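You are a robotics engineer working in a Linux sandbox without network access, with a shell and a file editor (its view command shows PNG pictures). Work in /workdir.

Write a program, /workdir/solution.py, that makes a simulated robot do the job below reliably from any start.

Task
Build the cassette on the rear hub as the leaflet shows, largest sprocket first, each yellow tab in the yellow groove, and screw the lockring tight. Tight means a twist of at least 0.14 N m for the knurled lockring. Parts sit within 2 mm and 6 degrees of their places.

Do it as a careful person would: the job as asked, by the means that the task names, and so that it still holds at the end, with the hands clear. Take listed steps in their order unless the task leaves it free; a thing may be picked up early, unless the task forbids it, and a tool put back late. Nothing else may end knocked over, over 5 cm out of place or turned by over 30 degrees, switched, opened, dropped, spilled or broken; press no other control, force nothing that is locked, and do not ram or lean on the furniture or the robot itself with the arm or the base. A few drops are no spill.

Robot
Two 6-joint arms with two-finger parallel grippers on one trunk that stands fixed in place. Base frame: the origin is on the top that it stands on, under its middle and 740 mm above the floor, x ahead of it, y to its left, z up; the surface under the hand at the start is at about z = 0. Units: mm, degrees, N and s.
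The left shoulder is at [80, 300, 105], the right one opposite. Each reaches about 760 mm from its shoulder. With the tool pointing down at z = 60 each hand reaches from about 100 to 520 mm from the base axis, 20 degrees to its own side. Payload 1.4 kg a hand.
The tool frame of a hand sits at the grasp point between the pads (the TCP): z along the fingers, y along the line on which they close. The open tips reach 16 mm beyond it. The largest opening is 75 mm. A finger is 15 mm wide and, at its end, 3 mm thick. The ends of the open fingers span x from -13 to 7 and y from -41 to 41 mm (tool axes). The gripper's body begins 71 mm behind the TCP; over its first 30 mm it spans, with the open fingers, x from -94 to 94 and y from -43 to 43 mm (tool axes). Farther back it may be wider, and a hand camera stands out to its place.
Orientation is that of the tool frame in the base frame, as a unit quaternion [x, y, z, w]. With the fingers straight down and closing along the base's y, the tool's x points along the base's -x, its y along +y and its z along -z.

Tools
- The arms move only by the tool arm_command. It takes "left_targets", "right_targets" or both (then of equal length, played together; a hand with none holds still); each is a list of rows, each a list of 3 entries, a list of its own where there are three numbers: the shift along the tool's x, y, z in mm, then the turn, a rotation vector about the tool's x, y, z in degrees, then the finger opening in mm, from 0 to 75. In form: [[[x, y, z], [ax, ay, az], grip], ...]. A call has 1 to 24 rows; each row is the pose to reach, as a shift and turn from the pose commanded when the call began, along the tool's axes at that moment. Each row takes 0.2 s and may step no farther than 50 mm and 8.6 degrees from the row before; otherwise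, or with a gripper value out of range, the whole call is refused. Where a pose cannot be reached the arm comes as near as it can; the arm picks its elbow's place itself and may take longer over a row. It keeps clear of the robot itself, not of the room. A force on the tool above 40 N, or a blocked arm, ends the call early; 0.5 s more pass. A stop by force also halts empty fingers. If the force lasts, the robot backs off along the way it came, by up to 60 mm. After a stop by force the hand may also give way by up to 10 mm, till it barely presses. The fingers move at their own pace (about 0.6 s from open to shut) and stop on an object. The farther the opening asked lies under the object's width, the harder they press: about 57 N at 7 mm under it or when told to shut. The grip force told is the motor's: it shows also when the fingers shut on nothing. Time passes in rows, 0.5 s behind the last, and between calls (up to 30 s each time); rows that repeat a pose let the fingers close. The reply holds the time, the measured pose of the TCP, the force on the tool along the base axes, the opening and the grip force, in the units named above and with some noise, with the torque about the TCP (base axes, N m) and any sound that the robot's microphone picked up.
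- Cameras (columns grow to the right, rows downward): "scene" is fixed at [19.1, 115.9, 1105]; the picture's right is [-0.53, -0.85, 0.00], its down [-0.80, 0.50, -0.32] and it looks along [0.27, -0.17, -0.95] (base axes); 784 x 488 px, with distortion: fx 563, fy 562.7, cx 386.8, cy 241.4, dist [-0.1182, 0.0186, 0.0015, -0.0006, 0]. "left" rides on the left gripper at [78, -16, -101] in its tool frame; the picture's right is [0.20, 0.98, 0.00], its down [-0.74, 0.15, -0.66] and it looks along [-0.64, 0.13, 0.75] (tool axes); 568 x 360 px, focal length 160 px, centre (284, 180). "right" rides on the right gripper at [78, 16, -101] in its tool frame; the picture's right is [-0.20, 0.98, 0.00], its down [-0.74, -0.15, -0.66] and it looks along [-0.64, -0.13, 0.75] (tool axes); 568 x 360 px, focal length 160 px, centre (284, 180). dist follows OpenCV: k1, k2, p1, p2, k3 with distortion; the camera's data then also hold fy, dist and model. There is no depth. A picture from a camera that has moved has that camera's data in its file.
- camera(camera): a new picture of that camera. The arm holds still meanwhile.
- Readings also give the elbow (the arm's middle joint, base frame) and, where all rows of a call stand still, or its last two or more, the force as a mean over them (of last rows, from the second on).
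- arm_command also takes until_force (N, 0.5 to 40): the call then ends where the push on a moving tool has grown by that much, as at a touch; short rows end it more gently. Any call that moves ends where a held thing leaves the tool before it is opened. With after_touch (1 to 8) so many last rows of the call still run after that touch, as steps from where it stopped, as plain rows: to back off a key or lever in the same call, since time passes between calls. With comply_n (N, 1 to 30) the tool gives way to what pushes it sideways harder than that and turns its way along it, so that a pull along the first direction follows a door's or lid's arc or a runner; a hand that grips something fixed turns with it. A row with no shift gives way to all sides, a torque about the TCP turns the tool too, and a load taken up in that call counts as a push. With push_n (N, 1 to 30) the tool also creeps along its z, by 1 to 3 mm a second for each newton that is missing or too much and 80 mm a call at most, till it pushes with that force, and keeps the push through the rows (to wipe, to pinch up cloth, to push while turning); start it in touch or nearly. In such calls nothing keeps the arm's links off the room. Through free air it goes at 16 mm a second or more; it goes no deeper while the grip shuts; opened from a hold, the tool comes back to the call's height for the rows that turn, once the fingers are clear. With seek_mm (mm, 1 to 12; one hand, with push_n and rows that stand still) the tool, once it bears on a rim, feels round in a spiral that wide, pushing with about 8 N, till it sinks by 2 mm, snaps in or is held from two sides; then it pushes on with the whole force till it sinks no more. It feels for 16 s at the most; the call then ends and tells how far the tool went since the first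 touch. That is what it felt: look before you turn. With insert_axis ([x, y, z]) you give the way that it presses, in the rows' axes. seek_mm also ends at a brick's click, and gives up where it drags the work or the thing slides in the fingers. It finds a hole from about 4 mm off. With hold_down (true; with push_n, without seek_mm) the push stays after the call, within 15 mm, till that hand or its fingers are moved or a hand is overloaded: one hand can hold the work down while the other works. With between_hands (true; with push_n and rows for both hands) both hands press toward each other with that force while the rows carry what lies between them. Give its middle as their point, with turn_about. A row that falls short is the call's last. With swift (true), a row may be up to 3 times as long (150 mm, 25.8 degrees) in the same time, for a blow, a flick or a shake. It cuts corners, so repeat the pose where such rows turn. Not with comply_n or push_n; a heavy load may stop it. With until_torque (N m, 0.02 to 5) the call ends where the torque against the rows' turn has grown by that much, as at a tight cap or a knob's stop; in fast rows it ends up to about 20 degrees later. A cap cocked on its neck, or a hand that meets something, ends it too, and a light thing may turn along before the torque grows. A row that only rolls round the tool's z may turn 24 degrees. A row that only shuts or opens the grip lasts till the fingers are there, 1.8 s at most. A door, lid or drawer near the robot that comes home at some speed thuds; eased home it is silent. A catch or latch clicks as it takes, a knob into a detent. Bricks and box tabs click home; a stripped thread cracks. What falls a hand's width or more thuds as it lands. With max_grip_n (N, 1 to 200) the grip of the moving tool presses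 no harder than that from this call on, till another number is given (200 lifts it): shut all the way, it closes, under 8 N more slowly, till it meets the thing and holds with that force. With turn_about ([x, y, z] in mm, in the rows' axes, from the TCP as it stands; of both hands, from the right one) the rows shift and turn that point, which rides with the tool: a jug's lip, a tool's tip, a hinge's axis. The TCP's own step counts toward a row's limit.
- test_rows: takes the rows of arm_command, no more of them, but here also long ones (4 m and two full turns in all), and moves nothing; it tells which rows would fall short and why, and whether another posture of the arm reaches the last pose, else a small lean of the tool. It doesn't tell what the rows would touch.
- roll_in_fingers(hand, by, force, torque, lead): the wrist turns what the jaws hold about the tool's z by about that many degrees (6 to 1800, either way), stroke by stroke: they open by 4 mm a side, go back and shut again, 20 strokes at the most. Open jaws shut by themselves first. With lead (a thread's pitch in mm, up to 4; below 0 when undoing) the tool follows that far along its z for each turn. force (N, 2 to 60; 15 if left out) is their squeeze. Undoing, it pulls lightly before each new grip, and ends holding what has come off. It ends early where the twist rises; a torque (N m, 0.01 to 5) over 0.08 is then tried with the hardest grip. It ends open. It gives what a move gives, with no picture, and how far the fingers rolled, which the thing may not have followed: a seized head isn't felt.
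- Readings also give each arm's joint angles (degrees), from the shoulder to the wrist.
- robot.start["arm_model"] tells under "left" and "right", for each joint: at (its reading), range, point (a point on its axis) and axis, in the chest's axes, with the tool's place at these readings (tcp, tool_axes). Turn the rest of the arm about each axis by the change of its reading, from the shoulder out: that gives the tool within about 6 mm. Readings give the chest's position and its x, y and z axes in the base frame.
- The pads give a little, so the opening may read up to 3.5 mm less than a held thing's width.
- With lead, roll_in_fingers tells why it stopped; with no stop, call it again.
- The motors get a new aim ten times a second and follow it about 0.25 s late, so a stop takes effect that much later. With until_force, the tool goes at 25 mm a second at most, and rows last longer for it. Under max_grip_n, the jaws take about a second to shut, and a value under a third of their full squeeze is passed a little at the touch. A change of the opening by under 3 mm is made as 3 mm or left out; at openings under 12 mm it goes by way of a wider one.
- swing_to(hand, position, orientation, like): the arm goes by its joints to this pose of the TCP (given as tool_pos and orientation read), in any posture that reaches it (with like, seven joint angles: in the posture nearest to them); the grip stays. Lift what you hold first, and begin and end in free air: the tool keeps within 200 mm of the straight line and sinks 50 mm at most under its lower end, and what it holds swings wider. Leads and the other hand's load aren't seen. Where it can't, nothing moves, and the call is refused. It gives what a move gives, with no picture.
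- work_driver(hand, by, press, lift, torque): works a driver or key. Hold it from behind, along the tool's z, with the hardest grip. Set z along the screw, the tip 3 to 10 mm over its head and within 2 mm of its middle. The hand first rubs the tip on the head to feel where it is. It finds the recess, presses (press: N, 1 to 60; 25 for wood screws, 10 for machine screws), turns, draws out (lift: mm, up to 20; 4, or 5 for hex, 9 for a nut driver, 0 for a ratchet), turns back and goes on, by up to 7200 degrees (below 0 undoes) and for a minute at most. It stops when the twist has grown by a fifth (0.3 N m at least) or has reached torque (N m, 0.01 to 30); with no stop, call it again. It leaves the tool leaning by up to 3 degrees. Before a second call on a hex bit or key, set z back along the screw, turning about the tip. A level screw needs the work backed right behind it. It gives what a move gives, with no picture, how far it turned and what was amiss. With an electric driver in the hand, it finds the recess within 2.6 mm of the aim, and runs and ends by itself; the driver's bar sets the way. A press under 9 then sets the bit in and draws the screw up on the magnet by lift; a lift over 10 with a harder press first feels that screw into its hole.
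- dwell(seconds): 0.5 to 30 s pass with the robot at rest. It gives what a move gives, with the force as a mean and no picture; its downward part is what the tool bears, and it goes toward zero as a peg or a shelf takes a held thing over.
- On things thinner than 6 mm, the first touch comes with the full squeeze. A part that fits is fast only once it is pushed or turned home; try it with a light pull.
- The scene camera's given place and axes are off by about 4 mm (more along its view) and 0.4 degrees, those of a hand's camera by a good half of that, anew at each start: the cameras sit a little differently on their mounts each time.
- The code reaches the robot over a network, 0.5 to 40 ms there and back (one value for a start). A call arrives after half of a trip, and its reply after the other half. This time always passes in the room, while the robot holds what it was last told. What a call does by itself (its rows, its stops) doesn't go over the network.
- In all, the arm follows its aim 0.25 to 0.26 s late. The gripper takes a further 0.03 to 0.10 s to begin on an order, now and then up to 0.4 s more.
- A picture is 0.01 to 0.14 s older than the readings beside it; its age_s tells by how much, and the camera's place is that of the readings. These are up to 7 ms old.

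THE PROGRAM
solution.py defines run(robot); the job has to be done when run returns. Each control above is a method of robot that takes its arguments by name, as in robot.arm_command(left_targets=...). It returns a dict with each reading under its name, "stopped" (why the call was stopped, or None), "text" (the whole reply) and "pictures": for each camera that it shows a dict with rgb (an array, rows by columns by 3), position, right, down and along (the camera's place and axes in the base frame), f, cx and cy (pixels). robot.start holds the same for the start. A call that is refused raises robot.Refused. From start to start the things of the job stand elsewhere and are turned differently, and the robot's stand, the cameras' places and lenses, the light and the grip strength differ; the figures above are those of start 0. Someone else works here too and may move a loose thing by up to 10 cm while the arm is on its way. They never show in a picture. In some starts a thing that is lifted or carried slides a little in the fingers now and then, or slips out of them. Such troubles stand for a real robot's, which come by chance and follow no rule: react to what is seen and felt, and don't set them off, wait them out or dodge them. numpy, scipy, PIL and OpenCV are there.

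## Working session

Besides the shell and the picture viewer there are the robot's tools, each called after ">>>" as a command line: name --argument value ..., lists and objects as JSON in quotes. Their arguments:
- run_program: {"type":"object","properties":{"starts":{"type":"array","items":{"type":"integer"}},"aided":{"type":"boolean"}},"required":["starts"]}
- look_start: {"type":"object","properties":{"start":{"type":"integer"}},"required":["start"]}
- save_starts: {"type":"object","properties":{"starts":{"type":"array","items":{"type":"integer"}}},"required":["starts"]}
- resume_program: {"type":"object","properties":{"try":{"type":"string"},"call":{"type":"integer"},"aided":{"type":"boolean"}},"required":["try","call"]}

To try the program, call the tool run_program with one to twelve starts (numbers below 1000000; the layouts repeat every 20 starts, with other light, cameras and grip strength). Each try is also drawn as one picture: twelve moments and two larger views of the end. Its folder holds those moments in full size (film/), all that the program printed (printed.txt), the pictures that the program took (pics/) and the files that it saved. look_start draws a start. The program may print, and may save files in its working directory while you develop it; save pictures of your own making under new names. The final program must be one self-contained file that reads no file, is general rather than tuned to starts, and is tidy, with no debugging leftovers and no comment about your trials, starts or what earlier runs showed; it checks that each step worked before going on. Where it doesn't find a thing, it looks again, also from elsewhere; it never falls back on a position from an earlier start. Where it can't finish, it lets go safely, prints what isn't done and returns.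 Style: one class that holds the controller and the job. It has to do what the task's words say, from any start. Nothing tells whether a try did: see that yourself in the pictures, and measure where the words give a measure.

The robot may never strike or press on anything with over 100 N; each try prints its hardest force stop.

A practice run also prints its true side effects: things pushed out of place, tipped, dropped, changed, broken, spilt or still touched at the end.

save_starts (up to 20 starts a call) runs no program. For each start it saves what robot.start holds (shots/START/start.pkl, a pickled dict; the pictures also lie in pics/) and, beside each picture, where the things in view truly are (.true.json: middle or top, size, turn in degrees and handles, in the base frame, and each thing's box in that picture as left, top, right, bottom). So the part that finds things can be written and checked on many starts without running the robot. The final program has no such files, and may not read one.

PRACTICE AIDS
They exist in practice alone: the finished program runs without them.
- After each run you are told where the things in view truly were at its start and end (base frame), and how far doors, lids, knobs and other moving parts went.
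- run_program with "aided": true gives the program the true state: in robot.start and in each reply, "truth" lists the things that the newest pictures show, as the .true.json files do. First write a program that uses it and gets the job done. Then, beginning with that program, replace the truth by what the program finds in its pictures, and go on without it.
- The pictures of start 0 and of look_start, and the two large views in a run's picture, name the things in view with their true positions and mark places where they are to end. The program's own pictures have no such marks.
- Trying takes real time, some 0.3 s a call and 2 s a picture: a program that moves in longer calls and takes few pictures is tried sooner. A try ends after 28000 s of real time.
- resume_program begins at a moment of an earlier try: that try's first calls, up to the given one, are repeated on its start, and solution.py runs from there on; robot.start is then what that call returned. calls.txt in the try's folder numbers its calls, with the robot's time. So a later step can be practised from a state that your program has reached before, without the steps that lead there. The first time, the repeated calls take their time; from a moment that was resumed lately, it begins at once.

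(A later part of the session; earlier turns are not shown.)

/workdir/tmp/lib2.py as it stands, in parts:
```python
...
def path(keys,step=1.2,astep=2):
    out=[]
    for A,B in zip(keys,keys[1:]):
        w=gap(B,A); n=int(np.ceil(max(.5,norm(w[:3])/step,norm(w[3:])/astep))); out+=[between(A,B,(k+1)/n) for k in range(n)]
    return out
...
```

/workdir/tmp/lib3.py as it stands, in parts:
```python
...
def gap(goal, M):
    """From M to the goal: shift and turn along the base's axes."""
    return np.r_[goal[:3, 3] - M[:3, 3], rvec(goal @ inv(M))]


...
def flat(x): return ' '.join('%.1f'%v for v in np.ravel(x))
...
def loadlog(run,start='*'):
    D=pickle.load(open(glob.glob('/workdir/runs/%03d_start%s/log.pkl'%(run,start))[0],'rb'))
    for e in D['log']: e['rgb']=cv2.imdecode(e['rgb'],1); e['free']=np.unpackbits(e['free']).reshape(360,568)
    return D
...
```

>>> run_program --starts '[0,1,2,5,6,13,18,9]' --aided true

```text
start 0: the program ran to its end; ended at 1049 s after 820 calls; force stops 0; side effects: none; picture: runs/050_start0/film.png
truly, at the start (base frame, mm): twenty eight tooth sprocket middle [425.0, 185.0, 17.0], turned -82.0 degrees; cassette spacer middle [226.0, 94.0, 17.0], turned -90.0 degrees; twenty six tooth sprocket middle [428.0, -448.0, 17.0], turned -104.0 degrees; cassette spacer middle [226.0, 19.0, 17.0], turned -90.0 degrees; twenty four tooth sprocket middle [435.0, 40.0, 17.0], turned -85.0 degrees; cassette spacer middle [226.0, -56.0, 17.0], turned -90.0 degrees; twenty two tooth sprocket middle [438.0, -310.0, 17.0], turned -73.0 degrees; cassette spacer middle [226.0, -131.0, 17.0], turned -90.0 degrees; twenty tooth sprocket middle [285.0, 200.0, 17.0], turned -99.0 degrees; cassette spacer middle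 [226.0, -206.0, 17.0], turned -90.0 degrees; eighteen tooth sprocket middle [295.0, -465.0, 17.0], turned -78.0 degrees; cassette spacer middle [226.0, -281.0, 17.0], turned -90.0 degrees; sixteen tooth sprocket middle [310.0, 85.0, 17.0], turned -96.0 degrees; cassette spacer middle [226.0, -356.0, 17.0], turned -90.0 degrees; fourteen tooth sprocket middle [320.0, -358.0, 17.0], turned -106.0 degrees; twelve tooth sprocket middle [320.0, -8.0, 18.0], turned -80.0 degrees
truly, at the end (base frame, mm): twenty eight tooth sprocket middle [351.0, -131.0, 106.0], turned -90.0 degrees; twenty six tooth sprocket middle [351.0, -131.0, 110.0], turned -90.0 degrees; twenty four tooth sprocket middle [351.0, -131.0, 115.0], turned -90.0 degrees; twenty two tooth sprocket middle [351.0, -131.0, 119.0], turned -90.0 degrees; cassette spacer middle [351.0, -131.0, 121.0], turned -69.0 degrees; twenty tooth sprocket middle [354.0, -135.0, 139.0], turned -81.0 degrees; cassette spacer middle [226.0, -206.0, 17.0], turned -90.0 degrees; eighteen tooth sprocket middle [295.0, -465.0, 17.0], turned -78.0 degrees; cassette spacer middle [226.0, -281.0, 17.0], turned -90.0 degrees; sixteen tooth sprocket middle [310.0, 85.0, 17.0], turned -96.0 degrees; cassette spacer middle [226.0, -356.0, 17.0], turned -90.0 degrees; fourteen tooth sprocket middle [320.0, -358.0, 17.0], turned -106.0 degrees; twelve tooth sprocket middle [320.0, -8.0, 18.0], turned -80.0 degrees; knurled lockring middle [329.0, -265.0, 15.0], turned 86.0 degrees; rear hub middle [351.0, -131.0, 79.0], turned -90.0 degrees; cassette board middle [350.0, -130.0, 8.0], turned -90.0 degrees
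-0.2 -0.1 5.6 0.1 p0.2 0.7; STOP 782 the held thing left the tool; the ;it slipped out of the fingers
lost
TROUBLE lost

start 1: the program ran to its end; ended at 557 s after 428 calls; force stops 0; side effects: none; picture: runs/050_start1/film.png
truly, at the start (base frame, mm): twenty eight tooth sprocket middle [425.0, 285.0, 17.0], turned -82.0 degrees; cassette spacer middle [226.0, 194.0, 17.0], turned -90.0 degrees; twenty six tooth sprocket middle [428.0, -348.0, 17.0], turned -104.0 degrees; cassette spacer middle [226.0, 119.0, 17.0], turned -90.0 degrees; twenty four tooth sprocket middle [435.0, 140.0, 17.0], turned -85.0 degrees; cassette spacer middle [226.0, 44.0, 17.0], turned -90.0 degrees; twenty two tooth sprocket middle [438.0, -210.0, 17.0], turned -73.0 degrees; cassette spacer middle [226.0, -31.0, 17.0], turned -90.0 degrees; twenty tooth sprocket middle [285.0, 300.0, 17.0], turned -99.0 degrees; cassette spacer middle [226.0, -106.0, 17.0], turned -90.0 degrees; eighteen tooth sprocket middle [295.0, -365.0, 17.0], turned -78.0 degrees; cassette spacer middle [226.0, -181.0, 17.0], turned -90.0 degrees; sixteen tooth sprocket middle [310.0, 185.0, 17.0], turned -96.0 degrees; cassette spacer middle [226.0, -256.0, 17.0], turned -90.0 degrees; fourteen tooth sprocket middle [320.0, -258.0, 17.0], turned -106.0 degrees; twelve tooth sprocket middle [320.0, 92.0, 18.0], turned -80.0 degrees
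truly, at the end (base frame, mm): twenty eight tooth sprocket middle [349.0, -35.0, 106.0], turned -88.0 degrees; twenty six tooth sprocket middle [349.0, -35.0, 110.0], turned -88.0 degrees; twenty four tooth sprocket middle [349.0, -35.0, 115.0], turned -87.0 degrees; cassette spacer middle [349.0, -36.0, 117.0], turned -97.0 degrees; twenty two tooth sprocket middle [443.0, -84.0, 17.0], turned -111.0 degrees; cassette spacer middle [226.0, -31.0, 17.0], turned -90.0 degrees; twenty tooth sprocket middle [285.0, 299.0, 17.0], turned -99.0 degrees; cassette spacer middle [226.0, -106.0, 17.0], turned -90.0 degrees; eighteen tooth sprocket middle [295.0, -366.0, 17.0], turned -78.0 degrees; cassette spacer middle [226.0, -181.0, 17.0], turned -90.0 degrees; sixteen tooth sprocket middle [310.0, 184.0, 17.0], turned -96.0 degrees; cassette spacer middle [226.0, -256.0, 17.0], turned -90.0 degrees; fourteen tooth sprocket middle [320.0, -259.0, 17.0], turned -106.0 degrees; twelve tooth sprocket middle [320.0, 92.0, 18.0], turned -80.0 degrees; knurled lockring middle [282.0, -179.0, 15.0], turned 91.0 degrees; rear hub middle [349.0, -35.0, 79.0], turned -88.0 degrees
een
#376 22 r14,-20;it was not where it had been seen
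#412 22 r14,-20;it was not where it had been seen
TROUBLE gave up

start 2: the program ran to its end; ended at 627 s after 475 calls; force stops 0; side effects: none; picture: runs/050_start2/film.png
truly, at the start (base frame, mm): twenty eight tooth sprocket middle [425.0, 335.0, 17.0], turned -82.0 degrees; cassette spacer middle [226.0, 244.0, 17.0], turned -90.0 degrees; twenty six tooth sprocket middle [428.0, -298.0, 17.0], turned -104.0 degrees; cassette spacer middle [226.0, 169.0, 17.0], turned -90.0 degrees; twenty four tooth sprocket middle [435.0, 190.0, 17.0], turned -85.0 degrees; cassette spacer middle [226.0, 94.0, 17.0], turned -90.0 degrees; twenty two tooth sprocket middle [438.0, -160.0, 17.0], turned -73.0 degrees; cassette spacer middle [226.0, 19.0, 17.0], turned -90.0 degrees; twenty tooth sprocket middle [285.0, 350.0, 17.0], turned -99.0 degrees; cassette spacer middle [226.0, -56.0, 17.0], turned -90.0 degrees; eighteen tooth sprocket middle [295.0, -315.0, 17.0], turned -78.0 degrees; cassette spacer middle [226.0, -131.0, 17.0], turned -90.0 degrees; sixteen tooth sprocket middle [310.0, 235.0, 17.0], turned -96.0 degrees; cassette spacer middle [226.0, -206.0, 17.0], turned -90.0 degrees; fourteen tooth sprocket middle [320.0, -208.0, 17.0], turned -106.0 degrees; twelve tooth sprocket middle [320.0, 142.0, 18.0], turned -80.0 degrees
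truly, at the end (base frame, mm): twenty eight tooth sprocket middle [351.0, 20.0, 106.0], turned -90.0 degrees; twenty six tooth sprocket middle [351.0, 20.0, 110.0], turned -90.0 degrees; twenty four tooth sprocket middle [351.0, 20.0, 115.0], turned -90.0 degrees; twenty two tooth sprocket middle [351.0, 19.0, 119.0], turned -90.0 degrees; twenty tooth sprocket middle [351.0, 20.0, 123.0], turned -90.0 degrees; cassette spacer middle [351.0, 19.0, 125.0], turned -94.0 degrees; eighteen tooth sprocket middle [350.0, 20.0, 141.0], turned -92.0 degrees; cassette spacer middle [226.0, -131.0, 17.0], turned -90.0 degrees; sixteen tooth sprocket middle [310.0, 235.0, 17.0], turned -96.0 degrees; cassette spacer middle [226.0, -206.0, 17.0], turned -90.0 degrees; fourteen tooth sprocket middle [320.0, -208.0, 17.0], turned -106.0 degrees; twelve tooth sprocket middle [320.0, 142.0, 18.0], turned -80.0 degrees; knurled lockring middle [287.0, -101.0, 15.0], turned -19.0 degrees; rear hub middle [351.0, 20.0, 79.0], turned -90.0 degrees; cassette board middle [350.0, 20.0, 8.0], turned -90.0 degrees; cassette leaflet middle [625.0, 20.0, 133.0], turned -90.0 degrees
el 107 0.26 -1.8 TRUE [([350.0, 20.0, 141.0], -92.0, 1)] want 127.5
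it did not slide home
TROUBLE it did not slide home

start 5: the program ran to its end; ended at 371 s after 273 calls; force stops 0; side effects: none; picture: runs/050_start5/film.png
truly, at the start (base frame, mm): twenty eight tooth sprocket middle [425.0, 235.0, 17.0], turned -82.0 degrees; cassette spacer middle [226.0, 144.0, 17.0], turned -90.0 degrees; twenty six tooth sprocket middle [428.0, -398.0, 17.0], turned -104.0 degrees; cassette spacer middle [226.0, 69.0, 17.0], turned -90.0 degrees; twenty four tooth sprocket middle [435.0, 90.0, 17.0], turned -85.0 degrees; cassette spacer middle [226.0, -6.0, 17.0], turned -90.0 degrees; twenty two tooth sprocket middle [438.0, -260.0, 17.0], turned -73.0 degrees; cassette spacer middle [226.0, -81.0, 17.0], turned -90.0 degrees; twenty tooth sprocket middle [285.0, 250.0, 17.0], turned -99.0 degrees; cassette spacer middle [226.0, -156.0, 17.0], turned -90.0 degrees; eighteen tooth sprocket middle [295.0, -415.0, 17.0], turned -78.0 degrees; cassette spacer middle [226.0, -231.0, 17.0], turned -90.0 degrees; sixteen tooth sprocket middle [310.0, 135.0, 17.0], turned -96.0 degrees; cassette spacer middle [226.0, -306.0, 17.0], turned -90.0 degrees; fourteen tooth sprocket middle [320.0, -308.0, 17.0], turned -106.0 degrees; twelve tooth sprocket middle [320.0, 42.0, 18.0], turned -80.0 degrees
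truly, at the end (base frame, mm): twenty eight tooth sprocket middle [350.0, -80.0, 106.0], turned -90.0 degrees; twenty six tooth sprocket middle [350.0, -80.0, 110.0], turned -90.0 degrees; cassette spacer middle [350.0, -81.0, 112.0], turned -92.0 degrees; twenty four tooth sprocket middle [434.0, 93.0, 17.0], turned -85.0 degrees; cassette spacer middle [226.0, -6.0, 17.0], turned -90.0 degrees; twenty two tooth sprocket middle [438.0, -260.0, 17.0], turned -73.0 degrees; cassette spacer middle [226.0, -81.0, 17.0], turned -90.0 degrees; twenty tooth sprocket middle [285.0, 250.0, 17.0], turned -99.0 degrees; cassette spacer middle [226.0, -156.0, 17.0], turned -90.0 degrees; eighteen tooth sprocket middle [295.0, -415.0, 17.0], turned -78.0 degrees; cassette spacer middle [226.0, -231.0, 17.0], turned -90.0 degrees; sixteen tooth sprocket middle [310.0, 135.0, 17.0], turned -96.0 degrees; cassette spacer middle [226.0, -306.0, 17.0], turned -90.0 degrees; fourteen tooth sprocket middle [320.0, -308.0, 17.0], turned -106.0 degrees; twelve tooth sprocket middle [320.0, 42.0, 18.0], turned -80.0 degrees; knurled lockring middle [331.0, -186.0, 15.0], turned -20.0 degrees
e hub was not where it had been seen
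#251 24 l24,20; g -1.4 p0.7;the hub was not where it had been seen
TROUBLE gave up

start 6: the program ran to its end; ended at 407 s after 292 calls; force stops 0; side effects: none; picture: runs/050_start6/film.png
truly, at the start (base frame, mm): twenty eight tooth sprocket middle [425.0, 235.0, 17.0], turned -82.0 degrees; cassette spacer middle [226.0, 144.0, 17.0], turned -90.0 degrees; twenty six tooth sprocket middle [428.0, -398.0, 17.0], turned -104.0 degrees; cassette spacer middle [226.0, 69.0, 17.0], turned -90.0 degrees; twenty four tooth sprocket middle [435.0, 90.0, 17.0], turned -85.0 degrees; cassette spacer middle [226.0, -6.0, 17.0], turned -90.0 degrees; twenty two tooth sprocket middle [438.0, -260.0, 17.0], turned -73.0 degrees; cassette spacer middle [226.0, -81.0, 17.0], turned -90.0 degrees; twenty tooth sprocket middle [285.0, 250.0, 17.0], turned -99.0 degrees; cassette spacer middle [226.0, -156.0, 17.0], turned -90.0 degrees; eighteen tooth sprocket middle [295.0, -415.0, 17.0], turned -78.0 degrees; cassette spacer middle [226.0, -231.0, 17.0], turned -90.0 degrees; sixteen tooth sprocket middle [310.0, 135.0, 17.0], turned -96.0 degrees; cassette spacer middle [226.0, -306.0, 17.0], turned -90.0 degrees; fourteen tooth sprocket middle [320.0, -308.0, 17.0], turned -106.0 degrees; twelve tooth sprocket middle [320.0, 42.0, 18.0], turned -80.0 degrees
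truly, at the end (base frame, mm): twenty eight tooth sprocket middle [350.0, -80.0, 106.0], turned -90.0 degrees; twenty six tooth sprocket middle [350.0, -80.0, 110.0], turned -90.0 degrees; cassette spacer middle [350.0, -81.0, 112.0], turned -95.0 degrees; twenty four tooth sprocket middle [446.0, 89.0, 17.0], turned -86.0 degrees; cassette spacer middle [226.0, -6.0, 17.0], turned -90.0 degrees; twenty two tooth sprocket middle [438.0, -260.0, 17.0], turned -73.0 degrees; cassette spacer middle [226.0, -81.0, 17.0], turned -90.0 degrees; twenty tooth sprocket middle [285.0, 250.0, 17.0], turned -99.0 degrees; cassette spacer middle [226.0, -156.0, 17.0], turned -90.0 degrees; eighteen tooth sprocket middle [295.0, -415.0, 17.0], turned -78.0 degrees; cassette spacer middle [226.0, -231.0, 17.0], turned -90.0 degrees; sixteen tooth sprocket middle [310.0, 135.0, 17.0], turned -96.0 degrees; cassette spacer middle [226.0, -306.0, 17.0], turned -90.0 degrees; fourteen tooth sprocket middle [320.0, -308.0, 17.0], turned -106.0 degrees; twelve tooth sprocket middle [320.0, 42.0, 18.0], turned -80.0 degrees; knurled lockring middle [298.0, -193.0, 15.0], turned 58.0 degrees
0;it was not where it had been seen
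#269 24 r16,100; g -1.2 p0.5;the hub was not where it had been seen
TROUBLE gave up

start 13: the program ran to its end; ended at 220 s after 159 calls; force stops 0; side effects: none; picture: runs/050_start13/film.png
truly, at the start (base frame, mm): twenty eight tooth sprocket middle [375.0, 135.0, 17.0], turned -82.0 degrees; cassette spacer middle [176.0, 44.0, 17.0], turned -90.0 degrees; twenty six tooth sprocket middle [378.0, -498.0, 17.0], turned -104.0 degrees; cassette spacer middle [176.0, -31.0, 17.0], turned -90.0 degrees; twenty four tooth sprocket middle [385.0, -10.0, 17.0], turned -85.0 degrees; cassette spacer middle [176.0, -106.0, 17.0], turned -90.0 degrees; twenty two tooth sprocket middle [388.0, -360.0, 17.0], turned -73.0 degrees; twenty tooth sprocket middle [235.0, 150.0, 17.0], turned -99.0 degrees; eighteen tooth sprocket middle [245.0, -515.0, 17.0], turned -78.0 degrees; cassette spacer middle [176.0, -331.0, 17.0], turned -90.0 degrees; sixteen tooth sprocket middle [260.0, 35.0, 17.0], turned -96.0 degrees; cassette spacer middle [176.0, -406.0, 17.0], turned -90.0 degrees; fourteen tooth sprocket middle [270.0, -408.0, 17.0], turned -106.0 degrees; twelve tooth sprocket middle [270.0, -58.0, 18.0], turned -80.0 degrees; knurled lockring middle [241.0, -278.0, 15.0], turned -83.0 degrees; rear hub middle [300.0, -180.0, 79.0], turned -90.0 degrees
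truly, at the end (base frame, mm): twenty eight tooth sprocket middle [300.0, -179.0, 141.0], turned -88.0 degrees; cassette spacer middle [176.0, 44.0, 17.0], turned -90.0 degrees; twenty six tooth sprocket middle [378.0, -498.0, 17.0], turned -104.0 degrees; cassette spacer middle [176.0, -31.0, 17.0], turned -90.0 degrees; twenty four tooth sprocket middle [385.0, -10.0, 17.0], turned -85.0 degrees; cassette spacer middle [176.0, -106.0, 17.0], turned -90.0 degrees; twenty two tooth sprocket middle [388.0, -360.0, 17.0], turned -73.0 degrees; twenty tooth sprocket middle [235.0, 150.0, 17.0], turned -99.0 degrees; cassette spacer middle [176.0, -256.0, 17.0], turned -90.0 degrees; eighteen tooth sprocket middle [245.0, -515.0, 17.0], turned -78.0 degrees; cassette spacer middle [176.0, -331.0, 17.0], turned -90.0 degrees; sixteen tooth sprocket middle [260.0, 35.0, 17.0], turned -96.0 degrees; cassette spacer middle [176.0, -406.0, 17.0], turned -90.0 degrees; fourteen tooth sprocket middle [270.0, -408.0, 17.0], turned -106.0 degrees; twelve tooth sprocket middle [270.0, -58.0, 18.0], turned -80.0 degrees; knurled lockring middle [241.0, -278.0, 15.0], turned -83.0 degrees
l 27 0.20 -7.2 TRUE [([300.0, -179.0, 141.0], -88.0, 4)] want 106.0
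it did not slide home
TROUBLE it did not slide home

start 18: the program ran to its end; ended at 911 s after 695 calls; force stops 0; side effects: none; picture: runs/050_start18/film.png
truly, at the start (base frame, mm): twenty eight tooth sprocket middle [375.0, 285.0, 17.0], turned -82.0 degrees; cassette spacer middle [176.0, 194.0, 17.0], turned -90.0 degrees; twenty six tooth sprocket middle [378.0, -348.0, 17.0], turned -104.0 degrees; cassette spacer middle [176.0, 119.0, 17.0], turned -90.0 degrees; twenty four tooth sprocket middle [385.0, 140.0, 17.0], turned -85.0 degrees; cassette spacer middle [176.0, 44.0, 17.0], turned -90.0 degrees; twenty two tooth sprocket middle [388.0, -210.0, 17.0], turned -73.0 degrees; cassette spacer middle [176.0, -31.0, 17.0], turned -90.0 degrees; twenty tooth sprocket middle [235.0, 300.0, 17.0], turned -99.0 degrees; cassette spacer middle [176.0, -106.0, 17.0], turned -90.0 degrees; eighteen tooth sprocket middle [245.0, -365.0, 17.0], turned -78.0 degrees; cassette spacer middle [176.0, -181.0, 17.0], turned -90.0 degrees; sixteen tooth sprocket middle [260.0, 185.0, 17.0], turned -96.0 degrees; cassette spacer middle [176.0, -256.0, 17.0], turned -90.0 degrees; fourteen tooth sprocket middle [270.0, -258.0, 17.0], turned -106.0 degrees; twelve tooth sprocket middle [270.0, 92.0, 18.0], turned -80.0 degrees
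truly, at the end (base frame, mm): twenty eight tooth sprocket middle [302.0, -30.0, 106.0], turned -90.0 degrees; twenty six tooth sprocket middle [302.0, -30.0, 110.0], turned -90.0 degrees; twenty four tooth sprocket middle [302.0, -30.0, 114.0], turned -90.0 degrees; twenty two tooth sprocket middle [302.0, -31.0, 119.0], turned -90.0 degrees; twenty tooth sprocket middle [302.0, -30.0, 123.0], turned -90.0 degrees; eighteen tooth sprocket middle [302.0, -30.0, 127.0], turned -90.0 degrees; sixteen tooth sprocket middle [302.0, -30.0, 132.0], turned -89.0 degrees; cassette spacer middle [177.0, -256.0, 17.0], turned -90.0 degrees; fourteen tooth sprocket middle [271.0, -258.0, 17.0], turned -106.0 degrees; twelve tooth sprocket middle [271.0, 92.0, 18.0], turned -80.0 degrees; knurled lockring middle [240.0, -131.0, 15.0], turned 16.0 degrees; rear hub middle [302.0, -30.0, 79.0], turned -90.0 degrees; cassette board middle [301.0, -30.0, 8.0], turned -90.0 degrees; cassette leaflet middle [581.0, -57.0, 133.0], turned -90.0 degrees; green lead middle [236.0, -660.0, 3.0]; green plug middle [352.0, -630.0, 7.0], turned -90.0 degrees
.7; hooked -0.7 -0.1 -6.6 -0.3 -0.9 0.7 p3.1 3.2; rel 160 0.47 0.1 
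it did not slide home
TROUBLE it did not slide home

start 9: the program ran to its end; ended at 511 s after 360 calls; force stops 0; side effects: none; picture: runs/050_start9/film.png
truly, at the start (base frame, mm): twenty eight tooth sprocket middle [425.0, 285.0, 17.0], turned -82.0 degrees; cassette spacer middle [226.0, 194.0, 17.0], turned -90.0 degrees; twenty six tooth sprocket middle [428.0, -348.0, 17.0], turned -104.0 degrees; cassette spacer middle [226.0, 119.0, 17.0], turned -90.0 degrees; twenty four tooth sprocket middle [435.0, 140.0, 17.0], turned -85.0 degrees; cassette spacer middle [226.0, 44.0, 17.0], turned -90.0 degrees; twenty two tooth sprocket middle [438.0, -210.0, 17.0], turned -73.0 degrees; cassette spacer middle [226.0, -31.0, 17.0], turned -90.0 degrees; twenty tooth sprocket middle [285.0, 300.0, 17.0], turned -99.0 degrees; cassette spacer middle [226.0, -106.0, 17.0], turned -90.0 degrees; eighteen tooth sprocket middle [295.0, -365.0, 17.0], turned -78.0 degrees; cassette spacer middle [226.0, -181.0, 17.0], turned -90.0 degrees; sixteen tooth sprocket middle [310.0, 185.0, 17.0], turned -96.0 degrees; cassette spacer middle [226.0, -256.0, 17.0], turned -90.0 degrees; fourteen tooth sprocket middle [320.0, -258.0, 17.0], turned -106.0 degrees; twelve tooth sprocket middle [320.0, 92.0, 18.0], turned -80.0 degrees
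truly, at the end (base frame, mm): twenty eight tooth sprocket middle [351.0, -30.0, 106.0], turned -90.0 degrees; twenty six tooth sprocket middle [351.0, -30.0, 110.0], turned -90.0 degrees; twenty four tooth sprocket middle [351.0, -30.0, 115.0], turned -90.0 degrees; twenty two tooth sprocket middle [353.0, -28.0, 141.0], turned -82.0 degrees; cassette spacer middle [226.0, -31.0, 17.0], turned -90.0 degrees; twenty tooth sprocket middle [285.0, 300.0, 17.0], turned -99.0 degrees; cassette spacer middle [226.0, -106.0, 17.0], turned -90.0 degrees; eighteen tooth sprocket middle [295.0, -365.0, 17.0], turned -78.0 degrees; cassette spacer middle [226.0, -181.0, 17.0], turned -90.0 degrees; sixteen tooth sprocket middle [310.0, 185.0, 17.0], turned -96.0 degrees; cassette spacer middle [226.0, -256.0, 17.0], turned -90.0 degrees; fourteen tooth sprocket middle [320.0, -258.0, 17.0], turned -106.0 degrees; twelve tooth sprocket middle [320.0, 92.0, 18.0], turned -80.0 degrees; knurled lockring middle [320.0, -155.0, 15.0], turned -90.0 degrees; rear hub middle [351.0, -30.0, 79.0], turned -90.0 degrees; cassette board middle [350.0, -30.0, 8.0], turned -90.0 degrees
87 22 r14,-20; g -1.3 p0.7; STOP 321 the held thing left the tool; the ;it slipped out of the fingers
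lost
TROUBLE lost
```

```bash
cd /workdir; for s in 0 1 2 13; do echo "== $s"; cat runs/050_start$s/log.txt | sed 's/hooked/h/g'; done
```

```text
== 0
#29 28 l32,20; g -1.4 p1.1; h -0.7 0.4 0.0 -0.5 5.5 -0.3 p0.5 0.6; rel 15 0.81 -0.8 
#61 sp r14,40; g -1.4 p2.1; h 0.4 -0.0 -6.6 -0.3 0.3 -0.2 p2.3 2.3; rel 23 0.99 -0.3 
#96 26 r14,-60; g -1.1 p1.8; h -0.2 0.1 1.0 -0.9 7.3 -0.1 p1.7 1.9; rel 31 0.64 -0.1 
#137 sp r14,40; g -1.4 p2.4; h -0.1 -0.1 -6.1 0.1 0.8 -0.1 p2.6 2.6; rel 39 0.97 -0.3 
#167 24 r18,100; g -9.9 p-4.2; g -9.9 p-8.6; g -9.9 p-5.1; g -9.9 p-22.6;the grip was not good
#217 24 r16,100; g -1.2 p0.2; g -1.6 p-0.9; g -1.2 p5.0; g -1.2 p5.5;the grip was not good
#321 24 r16,100; g -1.2 p0.2; g -1.2 p2.5; g -1.2 p1.7; STOP 389 the held thing left the tool; the ;it slipped out of the fingers
#397 24 r16,-60; g -10.3 p-3.9; g -1.6 p2.4; g -1.2 p4.1; g -1.6 p1.7; h 0.9 0.0 0.6 -0.6 6.8 0.1 p1.5 1.5; h 1.7 -0.0 0.4 -0.0 7.1 0.3 p1.5 1.6; h 1.2 -0.1 0.5 0.0 7.2 0.0 p1.5 1.6; h -0.0 0.0 0.4 -0.2 7.6 0.1 p1.5 1.5; rel 88 0.64 -0.1 
#500 sp r14,40; g -1.4 p3.5; g -1.4 p3.0; h -0.1 0.0 -7.8 -0.3 -0.1 -0.1 p3.0 2.9; rel 98 0.98 -0.4 
#547 22 r14,-60; g -1.4 p1.5; h -0.2 -0.0 0.8 -0.2 7.8 -0.0 p1.7 1.9; rel 106 0.66 -0.2 
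#575 sp r20,10; g -1.0 p1.9; h -0.3 0.1 -6.7 -0.2 0.4 0.2 p2.1 2.2; rel 114 1.00 -0.5 
#606 20 r22,-60;it was not where it had been seen
#644 20 r22,-20; g -1.4 p-0.7; g -1.4 p0.2; g -1.4 p-0.4; g -1.4 p0.8; STOP 708 the held thing left the tool; the ;it slipped out of the fingers
#716 20 r20,-60; g -1.4 p0.9; h 1.2 0.0 -0.2 -0.1 5.8 0.3 p0.2 0.5; h 1.3 -0.0 -0.2 -0.0 6.0 0.4 p0.1 0.5; h 1.0 -0.1 -0.2 -0.1 5.6 0.1 p0.2 0.7; STOP 782 the held thing left the tool; the ;it slipped out of the fingers
lost
TROUBLE lost
== 1
#37 28 l16,20; g -1.2 p1.6; h -0.7 -1.0 1.3 -0.2 6.9 0.2 p1.3 1.5; rel 17 0.90 0.1 
#70 sp l16,-20; g -1.4 p2.0; h 0.7 0.2 -8.3 0.1 -0.2 0.1 p2.1 2.0; rel 25 0.99 -0.3 
#99 26 r14,-20; g -1.2 p1.0; h -0.4 0.3 0.5 -0.2 5.5 -0.4 p0.7 0.8; rel 33 0.83 0.3 
#136 sp l14,-40; g -1.4 p2.7; h 0.2 -0.0 -9.2 0.2 0.2 0.2 p2.8 2.7; rel 41 0.99 -0.8 
#167 24 l16,20; g -1.2 p1.7; h 0.1 -0.4 0.5 -0.4 6.6 0.4 p1.2 1.2; rel 49 0.71 -0.0 
#205 sp l14,-40; g -1.4 p2.8; h -0.4 -0.0 -9.8 -0.0 -0.1 -0.1 p2.9 2.8; rel 57 1.00 -0.4 
#237 22 r14,-20; g -1.2 p1.2; h 3.4 -8.1 7.7 -2.0 6.4 0.1 p1.1 1.1; h 1.9 -7.7 9.4 -3.3 5.5 -0.9 p1.0 1.0; h 1.2 1.5 10.1 -7.6 2.2 1.1 p1.2 2.9; STOP 331 the held thing left the tool; the ;it slipped out of the fingers
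#340 22 r14,-20;it was not where it had been seen
#376 22 r14,-20;it was not where it had been seen
#412 22 r14,-20;it was not where it had been seen
TROUBLE gave up
== 2
#37 28 l14,20; g -1.1 p1.6; h -0.4 -0.2 0.8 0.5 6.7 0.6 p1.3 1.5; rel 17 0.97 -0.4 
#76 sp l14,10; g -0.9 p2.6; h -6.4 0.8 0.3 -0.1 2.3 0.0 p2.7 2.7; h -2.2 -2.6 -0.1 0.1 1.0 0.4 p2.7 2.8; h -5.6 -1.6 0.2 0.1 1.6 0.4 p2.8 2.9; h -0.0 0.1 -3.2 0.4 0.8 0.1 p2.8 2.9; rel 31 0.96 -0.7 
#141 26 r14,-20; g -1.3 p1.2; h -0.6 0.3 0.9 -0.3 5.6 -0.3 p0.9 0.8; rel 39 0.91 0.7 
#184 sp l14,-30; g -0.9 p2.6; h -6.4 0.8 0.0 0.1 2.0 -0.0 p2.8 2.8; h -0.2 0.1 -5.7 0.3 2.2 -0.0 p2.8 3.0; rel 49 0.99 -0.3 
#227 24 l14,20; g -1.2 p1.6; h -0.1 0.1 0.6 -0.2 6.5 0.5 p1.2 1.5; rel 57 0.75 -0.0 
#259 sp l14,-40; g -1.3 p2.3; h -0.4 0.1 -6.9 0.0 0.7 0.0 p2.5 2.5; rel 65 0.96 -0.3 
#287 22 r14,-20; g -1.1 p1.6; h -0.2 0.4 1.3 -0.0 7.1 -0.3 p1.6 1.7; rel 73 0.86 0.2 
#324 sp l20,-10; g -0.9 p2.1; h -0.4 0.2 -8.1 0.0 0.3 0.0 p2.2 2.3; rel 81 0.97 -0.6 
#364 20 l14,-60; g -1.3 p1.5; h -6.1 1.2 2.2 -2.0 7.8 0.8 p1.5 1.4; h -0.1 -0.4 0.4 0.1 7.5 0.2 p1.5 1.6; rel 91 0.58 0.3 
#409 sp l14,-40; g -1.3 p2.9; h -0.8 0.4 -9.3 0.0 13.4 0.0 p3.0 5.2; rel 99 0.99 -0.2 
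#443 18 r14,-20; g -1.3 p1.1; h 0.6 0.1 0.5 0.1 5.3 -0.2 p0.8 0.7; rel 107 0.26 -1.8 TRUE [([350.0, 20.0, 141.0], -92.0, 1)] want 127.5
it did not slide home
TROUBLE it did not slide home
== 13
#28 28 r22,-60; g -1.4 p-0.1; g -10.4 p-3.1; g -1.4 p2.7; g -1.4 p1.4; h 1.1 -0.6 0.2 -0.0 6.3 -0.2 p1.1 0.9; h 1.3 -0.1 0.2 -0.2 6.3 0.1 p1.1 0.9; h 1.0 -0.1 0.3 0.0 6.2 -0.1 p1.0 0.9; h 0.7 -0.0 0.3 -0.1 6.5 0.2 p1.0 1.0; rel 27 0.20 -7.2 TRUE [([300.0, -179.0, 141.0], -88.0, 4)] want 106.0
it did not slide home
TROUBLE it did not slide home
```

```bash
cd /workdir && for s in 5 6 18 9; do echo "== $s"; cat runs/050_start$s/log.txt | sed 's/hooked/h/g'; done
```

```text
== 5
#32 28 l24,20; g -1.2 p0.7; h -0.4 0.1 -0.3 -0.2 5.6 -0.5 p0.4 0.4; rel 16 0.85 -0.5 
#63 sp r14,40; g -1.4 p1.8; h -0.2 -0.1 -5.7 0.1 1.1 0.1 p2.0 2.0; rel 24 1.00 0.1 
#101 26 r14,-60; g -1.3 p1.9; h -0.0 0.1 0.8 -0.4 8.1 0.1 p1.9 1.9; rel 34 0.78 -0.3 
#150 sp r14,40; g -1.4 p2.8; h 0.1 -0.1 -8.7 0.1 0.1 0.3 p3.1 2.9; rel 42 0.98 -0.5 
#179 24 l24,20; g -1.4 p1.0;the hub was not where it had been seen
#203 24 l24,20; g -1.4 p1.1;the hub was not where it had been seen
#228 24 l24,20; g -1.4 p1.3;the hub was not where it had been seen
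#251 24 l24,20; g -1.4 p0.7;the hub was not where it had been seen
TROUBLE gave up
== 6
#29 28 l24,20; g -1.4 p1.4; STOP 42 the held thing left the tool; the ;it slipped out of the fingers
#48 28 l24,20; g -1.4 p0.9; h -0.5 0.0 -0.4 -0.0 5.2 -0.3 p0.5 0.4; rel 20 0.89 -0.8 
#79 sp r14,40; g -1.3 p2.9; h 1.6 -0.6 -5.0 0.1 4.6 -0.0 p2.8 5.6; rel 28 0.99 -0.4 
#112 26 r14,-60; g -1.1 p1.3; h 0.9 0.1 0.6 -0.1 7.7 -0.2 p1.4 1.2; h -0.3 0.1 0.9 -0.0 6.8 -0.4 p1.1 1.1; rel 38 0.74 0.0 
#154 sp r14,40; g -1.1 p2.8; h -0.3 -0.4 -5.4 -0.1 1.4 0.1 p2.8 3.1; rel 46 1.00 -0.5 
#187 24 l24,20; g -1.4 p0.8; STOP 205 the held thing left the tool; the ;it slipped out of the fingers
#211 24 l24,20; g -1.2 p1.1; STOP 223 the held thing left the tool; the ;it slipped out of the fingers
#229 24 r16,100;it was not where it had been seen
#269 24 r16,100; g -1.2 p0.5;the hub was not where it had been seen
TROUBLE gave up
== 18
#32 28 l14,20; g -1.2 p1.5; h -0.4 -0.6 1.4 0.0 6.6 0.5 p1.2 1.3; rel 16 0.94 -0.3 
#60 sp l14,0; g -1.3 p2.8; h 0.0 0.3 -5.9 0.2 0.8 0.1 p2.8 2.8; rel 24 0.96 -0.5 
#96 26 r14,-20; g -1.1 p0.6; h 1.4 -0.1 -0.0 0.2 5.0 -0.2 p0.6 0.7; h 1.1 -1.4 -0.3 6.0 5.2 -0.2 p0.8 0.9; h 0.1 0.1 0.3 -0.2 6.1 -0.0 p1.0 1.0; rel 36 0.83 0.3 
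#148 sp l14,-40; g -1.3 p2.7; h -0.4 0.3 -6.3 -0.2 0.9 -0.0 p3.2 3.1; rel 44 0.97 -0.0 
#182 24 l14,20; g -1.0 p1.6; h 0.1 0.3 0.6 -0.2 6.6 0.4 p1.2 1.4; rel 52 0.70 0.1 
#213 sp l14,-40; g -1.3 p2.3; h -7.5 1.0 -0.0 0.3 2.1 -0.1 p2.7 2.7; h -0.1 -0.0 -7.6 0.0 0.5 0.3 p2.8 2.7; rel 62 0.96 -0.4 
#257 22 r14,-20; g -1.2 p0.6; h 1.5 0.1 0.2 0.3 5.1 -0.2 p0.8 0.9; h 1.2 -0.6 0.1 2.8 5.2 0.0 p0.8 1.1; h 1.6 0.2 0.2 0.3 6.0 -0.2 p1.2 1.2; h 1.1 -0.9 -0.1 4.4 5.8 0.0 p1.2 1.3;its teeth did not mesh
#334 22 r14,-20; g -1.2 p0.7; h 1.5 0.0 -0.0 0.4 5.5 -0.1 p0.9 1.0; h 1.2 -1.0 -0.1 5.7 5.8 -0.0 p1.0 1.2; h 1.7 -0.1 0.1 0.4 6.2 0.5 p1.3 1.3; h 1.7 -0.0 0.1 0.1 6.1 0.4 p1.2 1.2;its teeth did not mesh
#413 22 r14,-20; g -1.2 p1.0; h -0.0 0.1 0.2 0.2 6.6 -0.2 p1.2 1.2; rel 98 0.74 -0.3 
#448 sp r20,10; g -1.0 p2.4; h -0.1 -0.1 -6.8 0.4 -0.3 0.1 p2.5 2.6; rel 106 0.98 -0.3 
#476 20 l14,20; g -1.1 p1.1; h -0.1 -0.4 0.6 0.1 5.7 -0.2 p0.9 1.1; rel 114 0.68 0.2 
#509 sp r14,40; g -1.3 p1.9; h -0.1 0.1 -5.7 0.6 2.1 0.3 p2.3 2.4; rel 122 0.98 -0.4 
#538 18 r14,60; g -1.4 p1.2; h -0.3 0.3 0.6 1.1 6.7 -0.6 p1.1 1.4; rel 130 0.66 0.2 
#567 sp r14,20; g -1.3 p2.0; h -4.5 1.3 -0.4 0.0 0.7 0.1 p2.3 2.4; h -4.7 -1.6 -0.4 -0.1 1.0 -0.1 p2.3 2.4; h -4.7 0.9 -0.2 0.4 0.6 -0.1 p2.4 2.5; h -1.8 2.6 -0.3 0.0 0.8 -0.4 p2.5 2.5;its teeth did not mesh
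#635 sp r14,10; g -0.7 p2.5; h -0.0 0.1 -3.9 0.8 0.4 0.0 p2.6 2.3; rel 152 0.92 -0.7 
#663 16 l14,-20; g -2.4 p2.7; h -0.7 -0.1 -6.6 -0.3 -0.9 0.7 p3.1 3.2; rel 160 0.47 0.1 
it did not slide home
TROUBLE it did not slide home
== 9
#37 28 l16,20; g -1.3 p1.0; h 1.0 -0.3 -0.1 -0.2 5.9 0.0 p0.9 0.6; h 0.5 -0.2 -0.1 0.1 5.6 -0.0 p0.8 0.6; rel 19 0.91 -0.1 
#81 sp l14,-20; g -1.3 p2.6; h 0.3 0.1 -10.7 -0.6 0.1 -0.1 p2.8 2.5; rel 27 1.00 -0.2 
#117 26 r14,-20; g -1.1 p0.9; h 0.1 0.0 -0.1 -0.4 5.4 0.1 p0.6 0.7; rel 37 0.73 0.0 
#159 sp l16,-40; g -1.3 p1.8; h -0.2 0.1 -9.9 -0.2 -0.3 0.3 p1.9 1.8; rel 45 0.99 -0.4 
#192 24 l16,20; g -1.2 p1.9; g -1.2 p0.7;the hub was not where it had been seen
#227 24 l16,20; g -1.2 p0.9; h 0.1 -0.2 0.0 -2.5 5.3 0.2 p0.8 0.8; rel 62 0.71 0.2 
#254 sp l16,-40; g -1.3 p2.8; h 0.3 0.2 -6.8 0.2 8.0 0.1 p2.9 5.1; rel 70 0.99 -0.6 
#287 22 r14,-20; g -1.3 p0.7; STOP 321 the held thing left the tool; the ;it slipped out of the fingers
lost
TROUBLE lost
```

```bash
cd /workdir && cat tmp/l.py; cat > tmp/f.py <<'E'
import sys; sys.path.insert(0,'tmp')
from lib3 import *
# f.py run start a:b (call numbers): looks with their fits
L=loadlog(int(sys.argv[1]),sys.argv[2])['log']; a,b=map(int,sys.argv[3].split(':'))
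for i,e in enumerate(L):
    if a<=e['n']<b and 'pose' in e: print(i,'#%d'%e['n'],e['side'][0],e['tag'],flat(gap(e['pose'],e['pose0'])),'|',*['%s %.2f/%.0f'%(k[:2],f['score'],f['surprise']) for k,f in e['fits']])
E
python tmp/f.py 50 0 160:260; echo; python tmp/f.py 50 13 1:80; echo;  python tmp/f.py 50 5 179:205; echo; python tmp/f.py 50 1 237:290
```

```text
import sys; sys.path.insert(0,'tmp')
from lib3 import *
# l.py run start a:b  -> moves and looks by call number
D=loadlog(int(sys.argv[1]),sys.argv[2]); a,b=map(int,sys.argv[3].split(':')); out=[]
for n,side,q0,aims,q,w,F,T in D['moves']:
    if a<=n<b: out.append((n,'%d %s rows%d q %s | aim-q %s w%.1f F %s'%(n,side[0],len(aims),flat(q),flat(aims[-1]-q),w,flat(F))))
for i,e in enumerate(D['log']):
    if a<=e['n']<b: out.append((e['n'],'%d LOOK %d d %s | %s'%(e['n'],i,flat(gap(e['pose'],e['pose0'])),' '.join('%s %.2f/%.0f'%(k[:4],f['score'],f['surprise']) for k,f in e['fits']))))
for n,s in sorted(out): print(s)
38 #162 r  0.0 0.3 0.5 0.1 -0.0 -0.2 | he 0.65/1 sl 0.63/0 26 0.65/0 hu 1.00/0 22 0.83/0 28 0.81/0 lo 1.00/1 12 0.91/0
39 #166 r rel spa -0.1 -0.1 -0.0 -0.0 -0.0 -0.0 | 26 0.59/0 hu 1.00/0 22 0.83/0 24 0.83/0 12 0.91/0 28 0.89/0
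40 #170 r  1.2 -2.6 -1.7 -0.3 0.4 0.4 | 24 0.98/1
41 #172 r  1.2 -0.6 0.1 0.1 -0.0 -0.0 | 24 0.95/1
42 #174 r  -0.0 -0.1 -0.7 -0.0 0.1 -0.0 | 24 0.95/3
43 #196 r grip 24- 1.7 -0.3 0.3 0.1 -0.1 -0.6 | 24 0.96/10
44 #198 r  0.0 0.0 -0.2 -0.0 0.0 -0.1 | 24 0.97/2
45 #201 r grip 24- -0.0 -0.0 -0.0 -0.0 0.0 0.0 | 24 0.97/0
46 #203 r  -0.0 -0.0 0.0 -0.0 0.0 0.0 | 24 0.98/0
47 #206 r grip 24- -0.0 -0.0 -0.1 -0.0 0.0 -0.0 | 24 0.96/0
48 #208 r  0.0 0.0 0.0 0.0 -0.0 0.0 | 24 0.97/0
49 #211 r grip 24- 0.0 -0.0 0.1 -0.0 -0.0 0.0 | 24 0.97/0
50 #219 r  -0.4 0.2 -0.1 0.0 0.1 0.0 | 24 0.98/0
51 #221 r  0.5 0.5 -0.1 0.1 -0.2 0.1 | 24 0.97/1
52 #223 r  -0.1 0.0 -0.3 -0.1 -0.0 0.1 | 24 0.97/1
53 #245 r grip 24- 0.1 -0.1 -0.8 0.0 0.3 -0.1 | 24 0.96/2
54 #247 r  -0.1 0.1 0.4 0.0 -0.1 0.0 | 24 0.97/5

0 #4 r  0.0 0.0 0.0 0.0 0.0 0.0 | hu 1.00/1
1 #7 r  0.0 0.0 0.0 0.0 0.0 -0.0 | sp 1.00/0 14 0.93/2 22 0.93/5 18 0.84/0
2 #10 r  7.2 13.7 1.9 -0.5 -0.4 -3.2 | 18 0.82/6 sp 0.96/4 14 0.55/0 lo 1.00/0 sp 1.00/0 sp 0.99/0 12 0.94/0 sp 0.96/0 sp 0.77/0
3 #13 r  4.0 0.7 -2.7 -0.9 -0.0 -1.0 | 12 0.99/0 hu 0.98/6 sp 1.00/2 16 0.96/0 sp 0.99/0 sp 0.86/0
4 #17 l  -15.1 -9.4 -8.9 -4.4 -2.1 4.7 | 16 0.89/7 sp 0.97/2 20 0.95/1 28 0.84/0
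5 #21 r  -1.5 -2.5 0.6 0.2 -0.5 -0.4 | 22 0.97/1 14 1.00/1 18 0.98/2 26 0.92/0
6 #24 r  -0.2 1.8 1.2 -0.0 0.0 0.5 | hu 0.98/1 22 0.92/1 26 0.86/1 14 0.99/0 18 0.93/1 lo 1.00/0
7 #27 r  1.8 0.2 -1.8 -0.4 0.1 -0.6 | hu 0.98/2 20 0.87/2 12 1.00/4 16 0.99/1 28 0.81/1 24 0.96/0
8 #30 r  -2.8 1.2 -1.5 -0.6 0.0 0.4 | 28 0.99/1 24 1.00/1
9 #32 r  1.5 -0.9 -0.3 -0.1 -0.0 -0.2 | 28 0.90/2 24 0.96/2
10 #34 r  0.3 -0.1 -0.3 -0.1 0.0 0.0 | 28 0.91/1 24 0.96/1
11 #49 r grip 28- -0.0 -0.2 0.4 -0.1 0.0 -0.0 | 28 0.91/0 24 0.95/1
12 #51 r  -0.1 -0.0 0.1 -0.0 0.0 0.0 | 28 0.90/0 24 0.96/1
13 #73 r grip 28- -0.3 0.2 0.1 0.0 0.0 0.0 | 28 0.92/8 24 0.97/4
14 #75 r  -0.0 -0.0 -0.1 0.0 0.0 -0.0 | 28 0.91/0 24 0.97/1

43 #182 l  1.7 1.0 2.4 -0.4 -0.6 0.3 | 24 0.96/0 12 0.86/1
44 #184 l  0.2 -0.3 0.1 0.0 0.1 0.0 | 24 0.92/1 12 0.75/1
45 #186 l  0.5 -0.0 0.1 0.0 -0.0 -0.1 | 24 0.88/1 12 0.71/1
46 #190 l grip 24- 0.3 0.2 -0.0 0.1 -0.0 -0.1 | 24 0.87/1 12 0.70/1
47 #194 l  -0.3 -0.3 -3.7 0.6 0.2 -0.0 | he 0.65/1 sl 0.65/0 26 0.77/0 28 0.94/0 sp 0.99/0 22 0.65/0 18 0.68/2 hu 0.29/0
48 #195 l  -0.1 0.0 -0.0 -0.0 -0.0 -0.0 | he 0.65/0 sl 0.65/0 26 0.76/0 28 0.93/0 22 0.66/0 18 0.68/0 hu 0.29/0
49 #197 l  1.6 -1.3 3.5 -0.4 -0.4 0.1 | he 0.66/1 sl 0.66/0 12 0.83/1

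58 #241 r  0.5 -4.5 -0.2 0.7 -0.1 -0.5 | 22 0.97/1 14 0.88/0 lo 0.87/0
59 #243 r  -0.6 -0.1 -0.0 0.1 -0.0 -0.1 | 22 0.93/0 14 0.86/0 lo 0.74/2
60 #245 r  -0.1 0.1 0.1 0.0 0.0 0.0 | 22 0.92/1 14 0.88/1 lo 0.71/0
61 #248 r grip 22- -0.2 0.1 -0.2 0.0 -0.0 -0.1 | 22 0.95/4 14 0.88/1 lo 0.71/2
62 #252 r  -1.9 2.4 -0.8 -0.8 -0.3 0.4 | he 0.73/0 sl 0.72/0 24 0.78/0 28 0.89/0 16 0.84/1 hu 0.65/1
63 #255 r  0.7 -0.7 0.1 -0.2 -0.1 -0.2 | he 0.80/0 sl 0.80/0 24 0.78/1 hu 1.00/1 28 0.95/0 16 0.81/0
64 #263 r  -2.1 7.3 3.8 2.4 -0.6 1.2 | he 0.79/0 sl 0.79/0 24 0.65/15 hu 0.14/0 28 0.14/0 16 0.32/0
65 #266 r  1.1 -0.8 -1.3 0.1 -0.1 -1.0 | he 0.81/0 sl 0.81/0 24 0.60/4 28 0.21/0 16 0.30/0 hu 0.13/0
```

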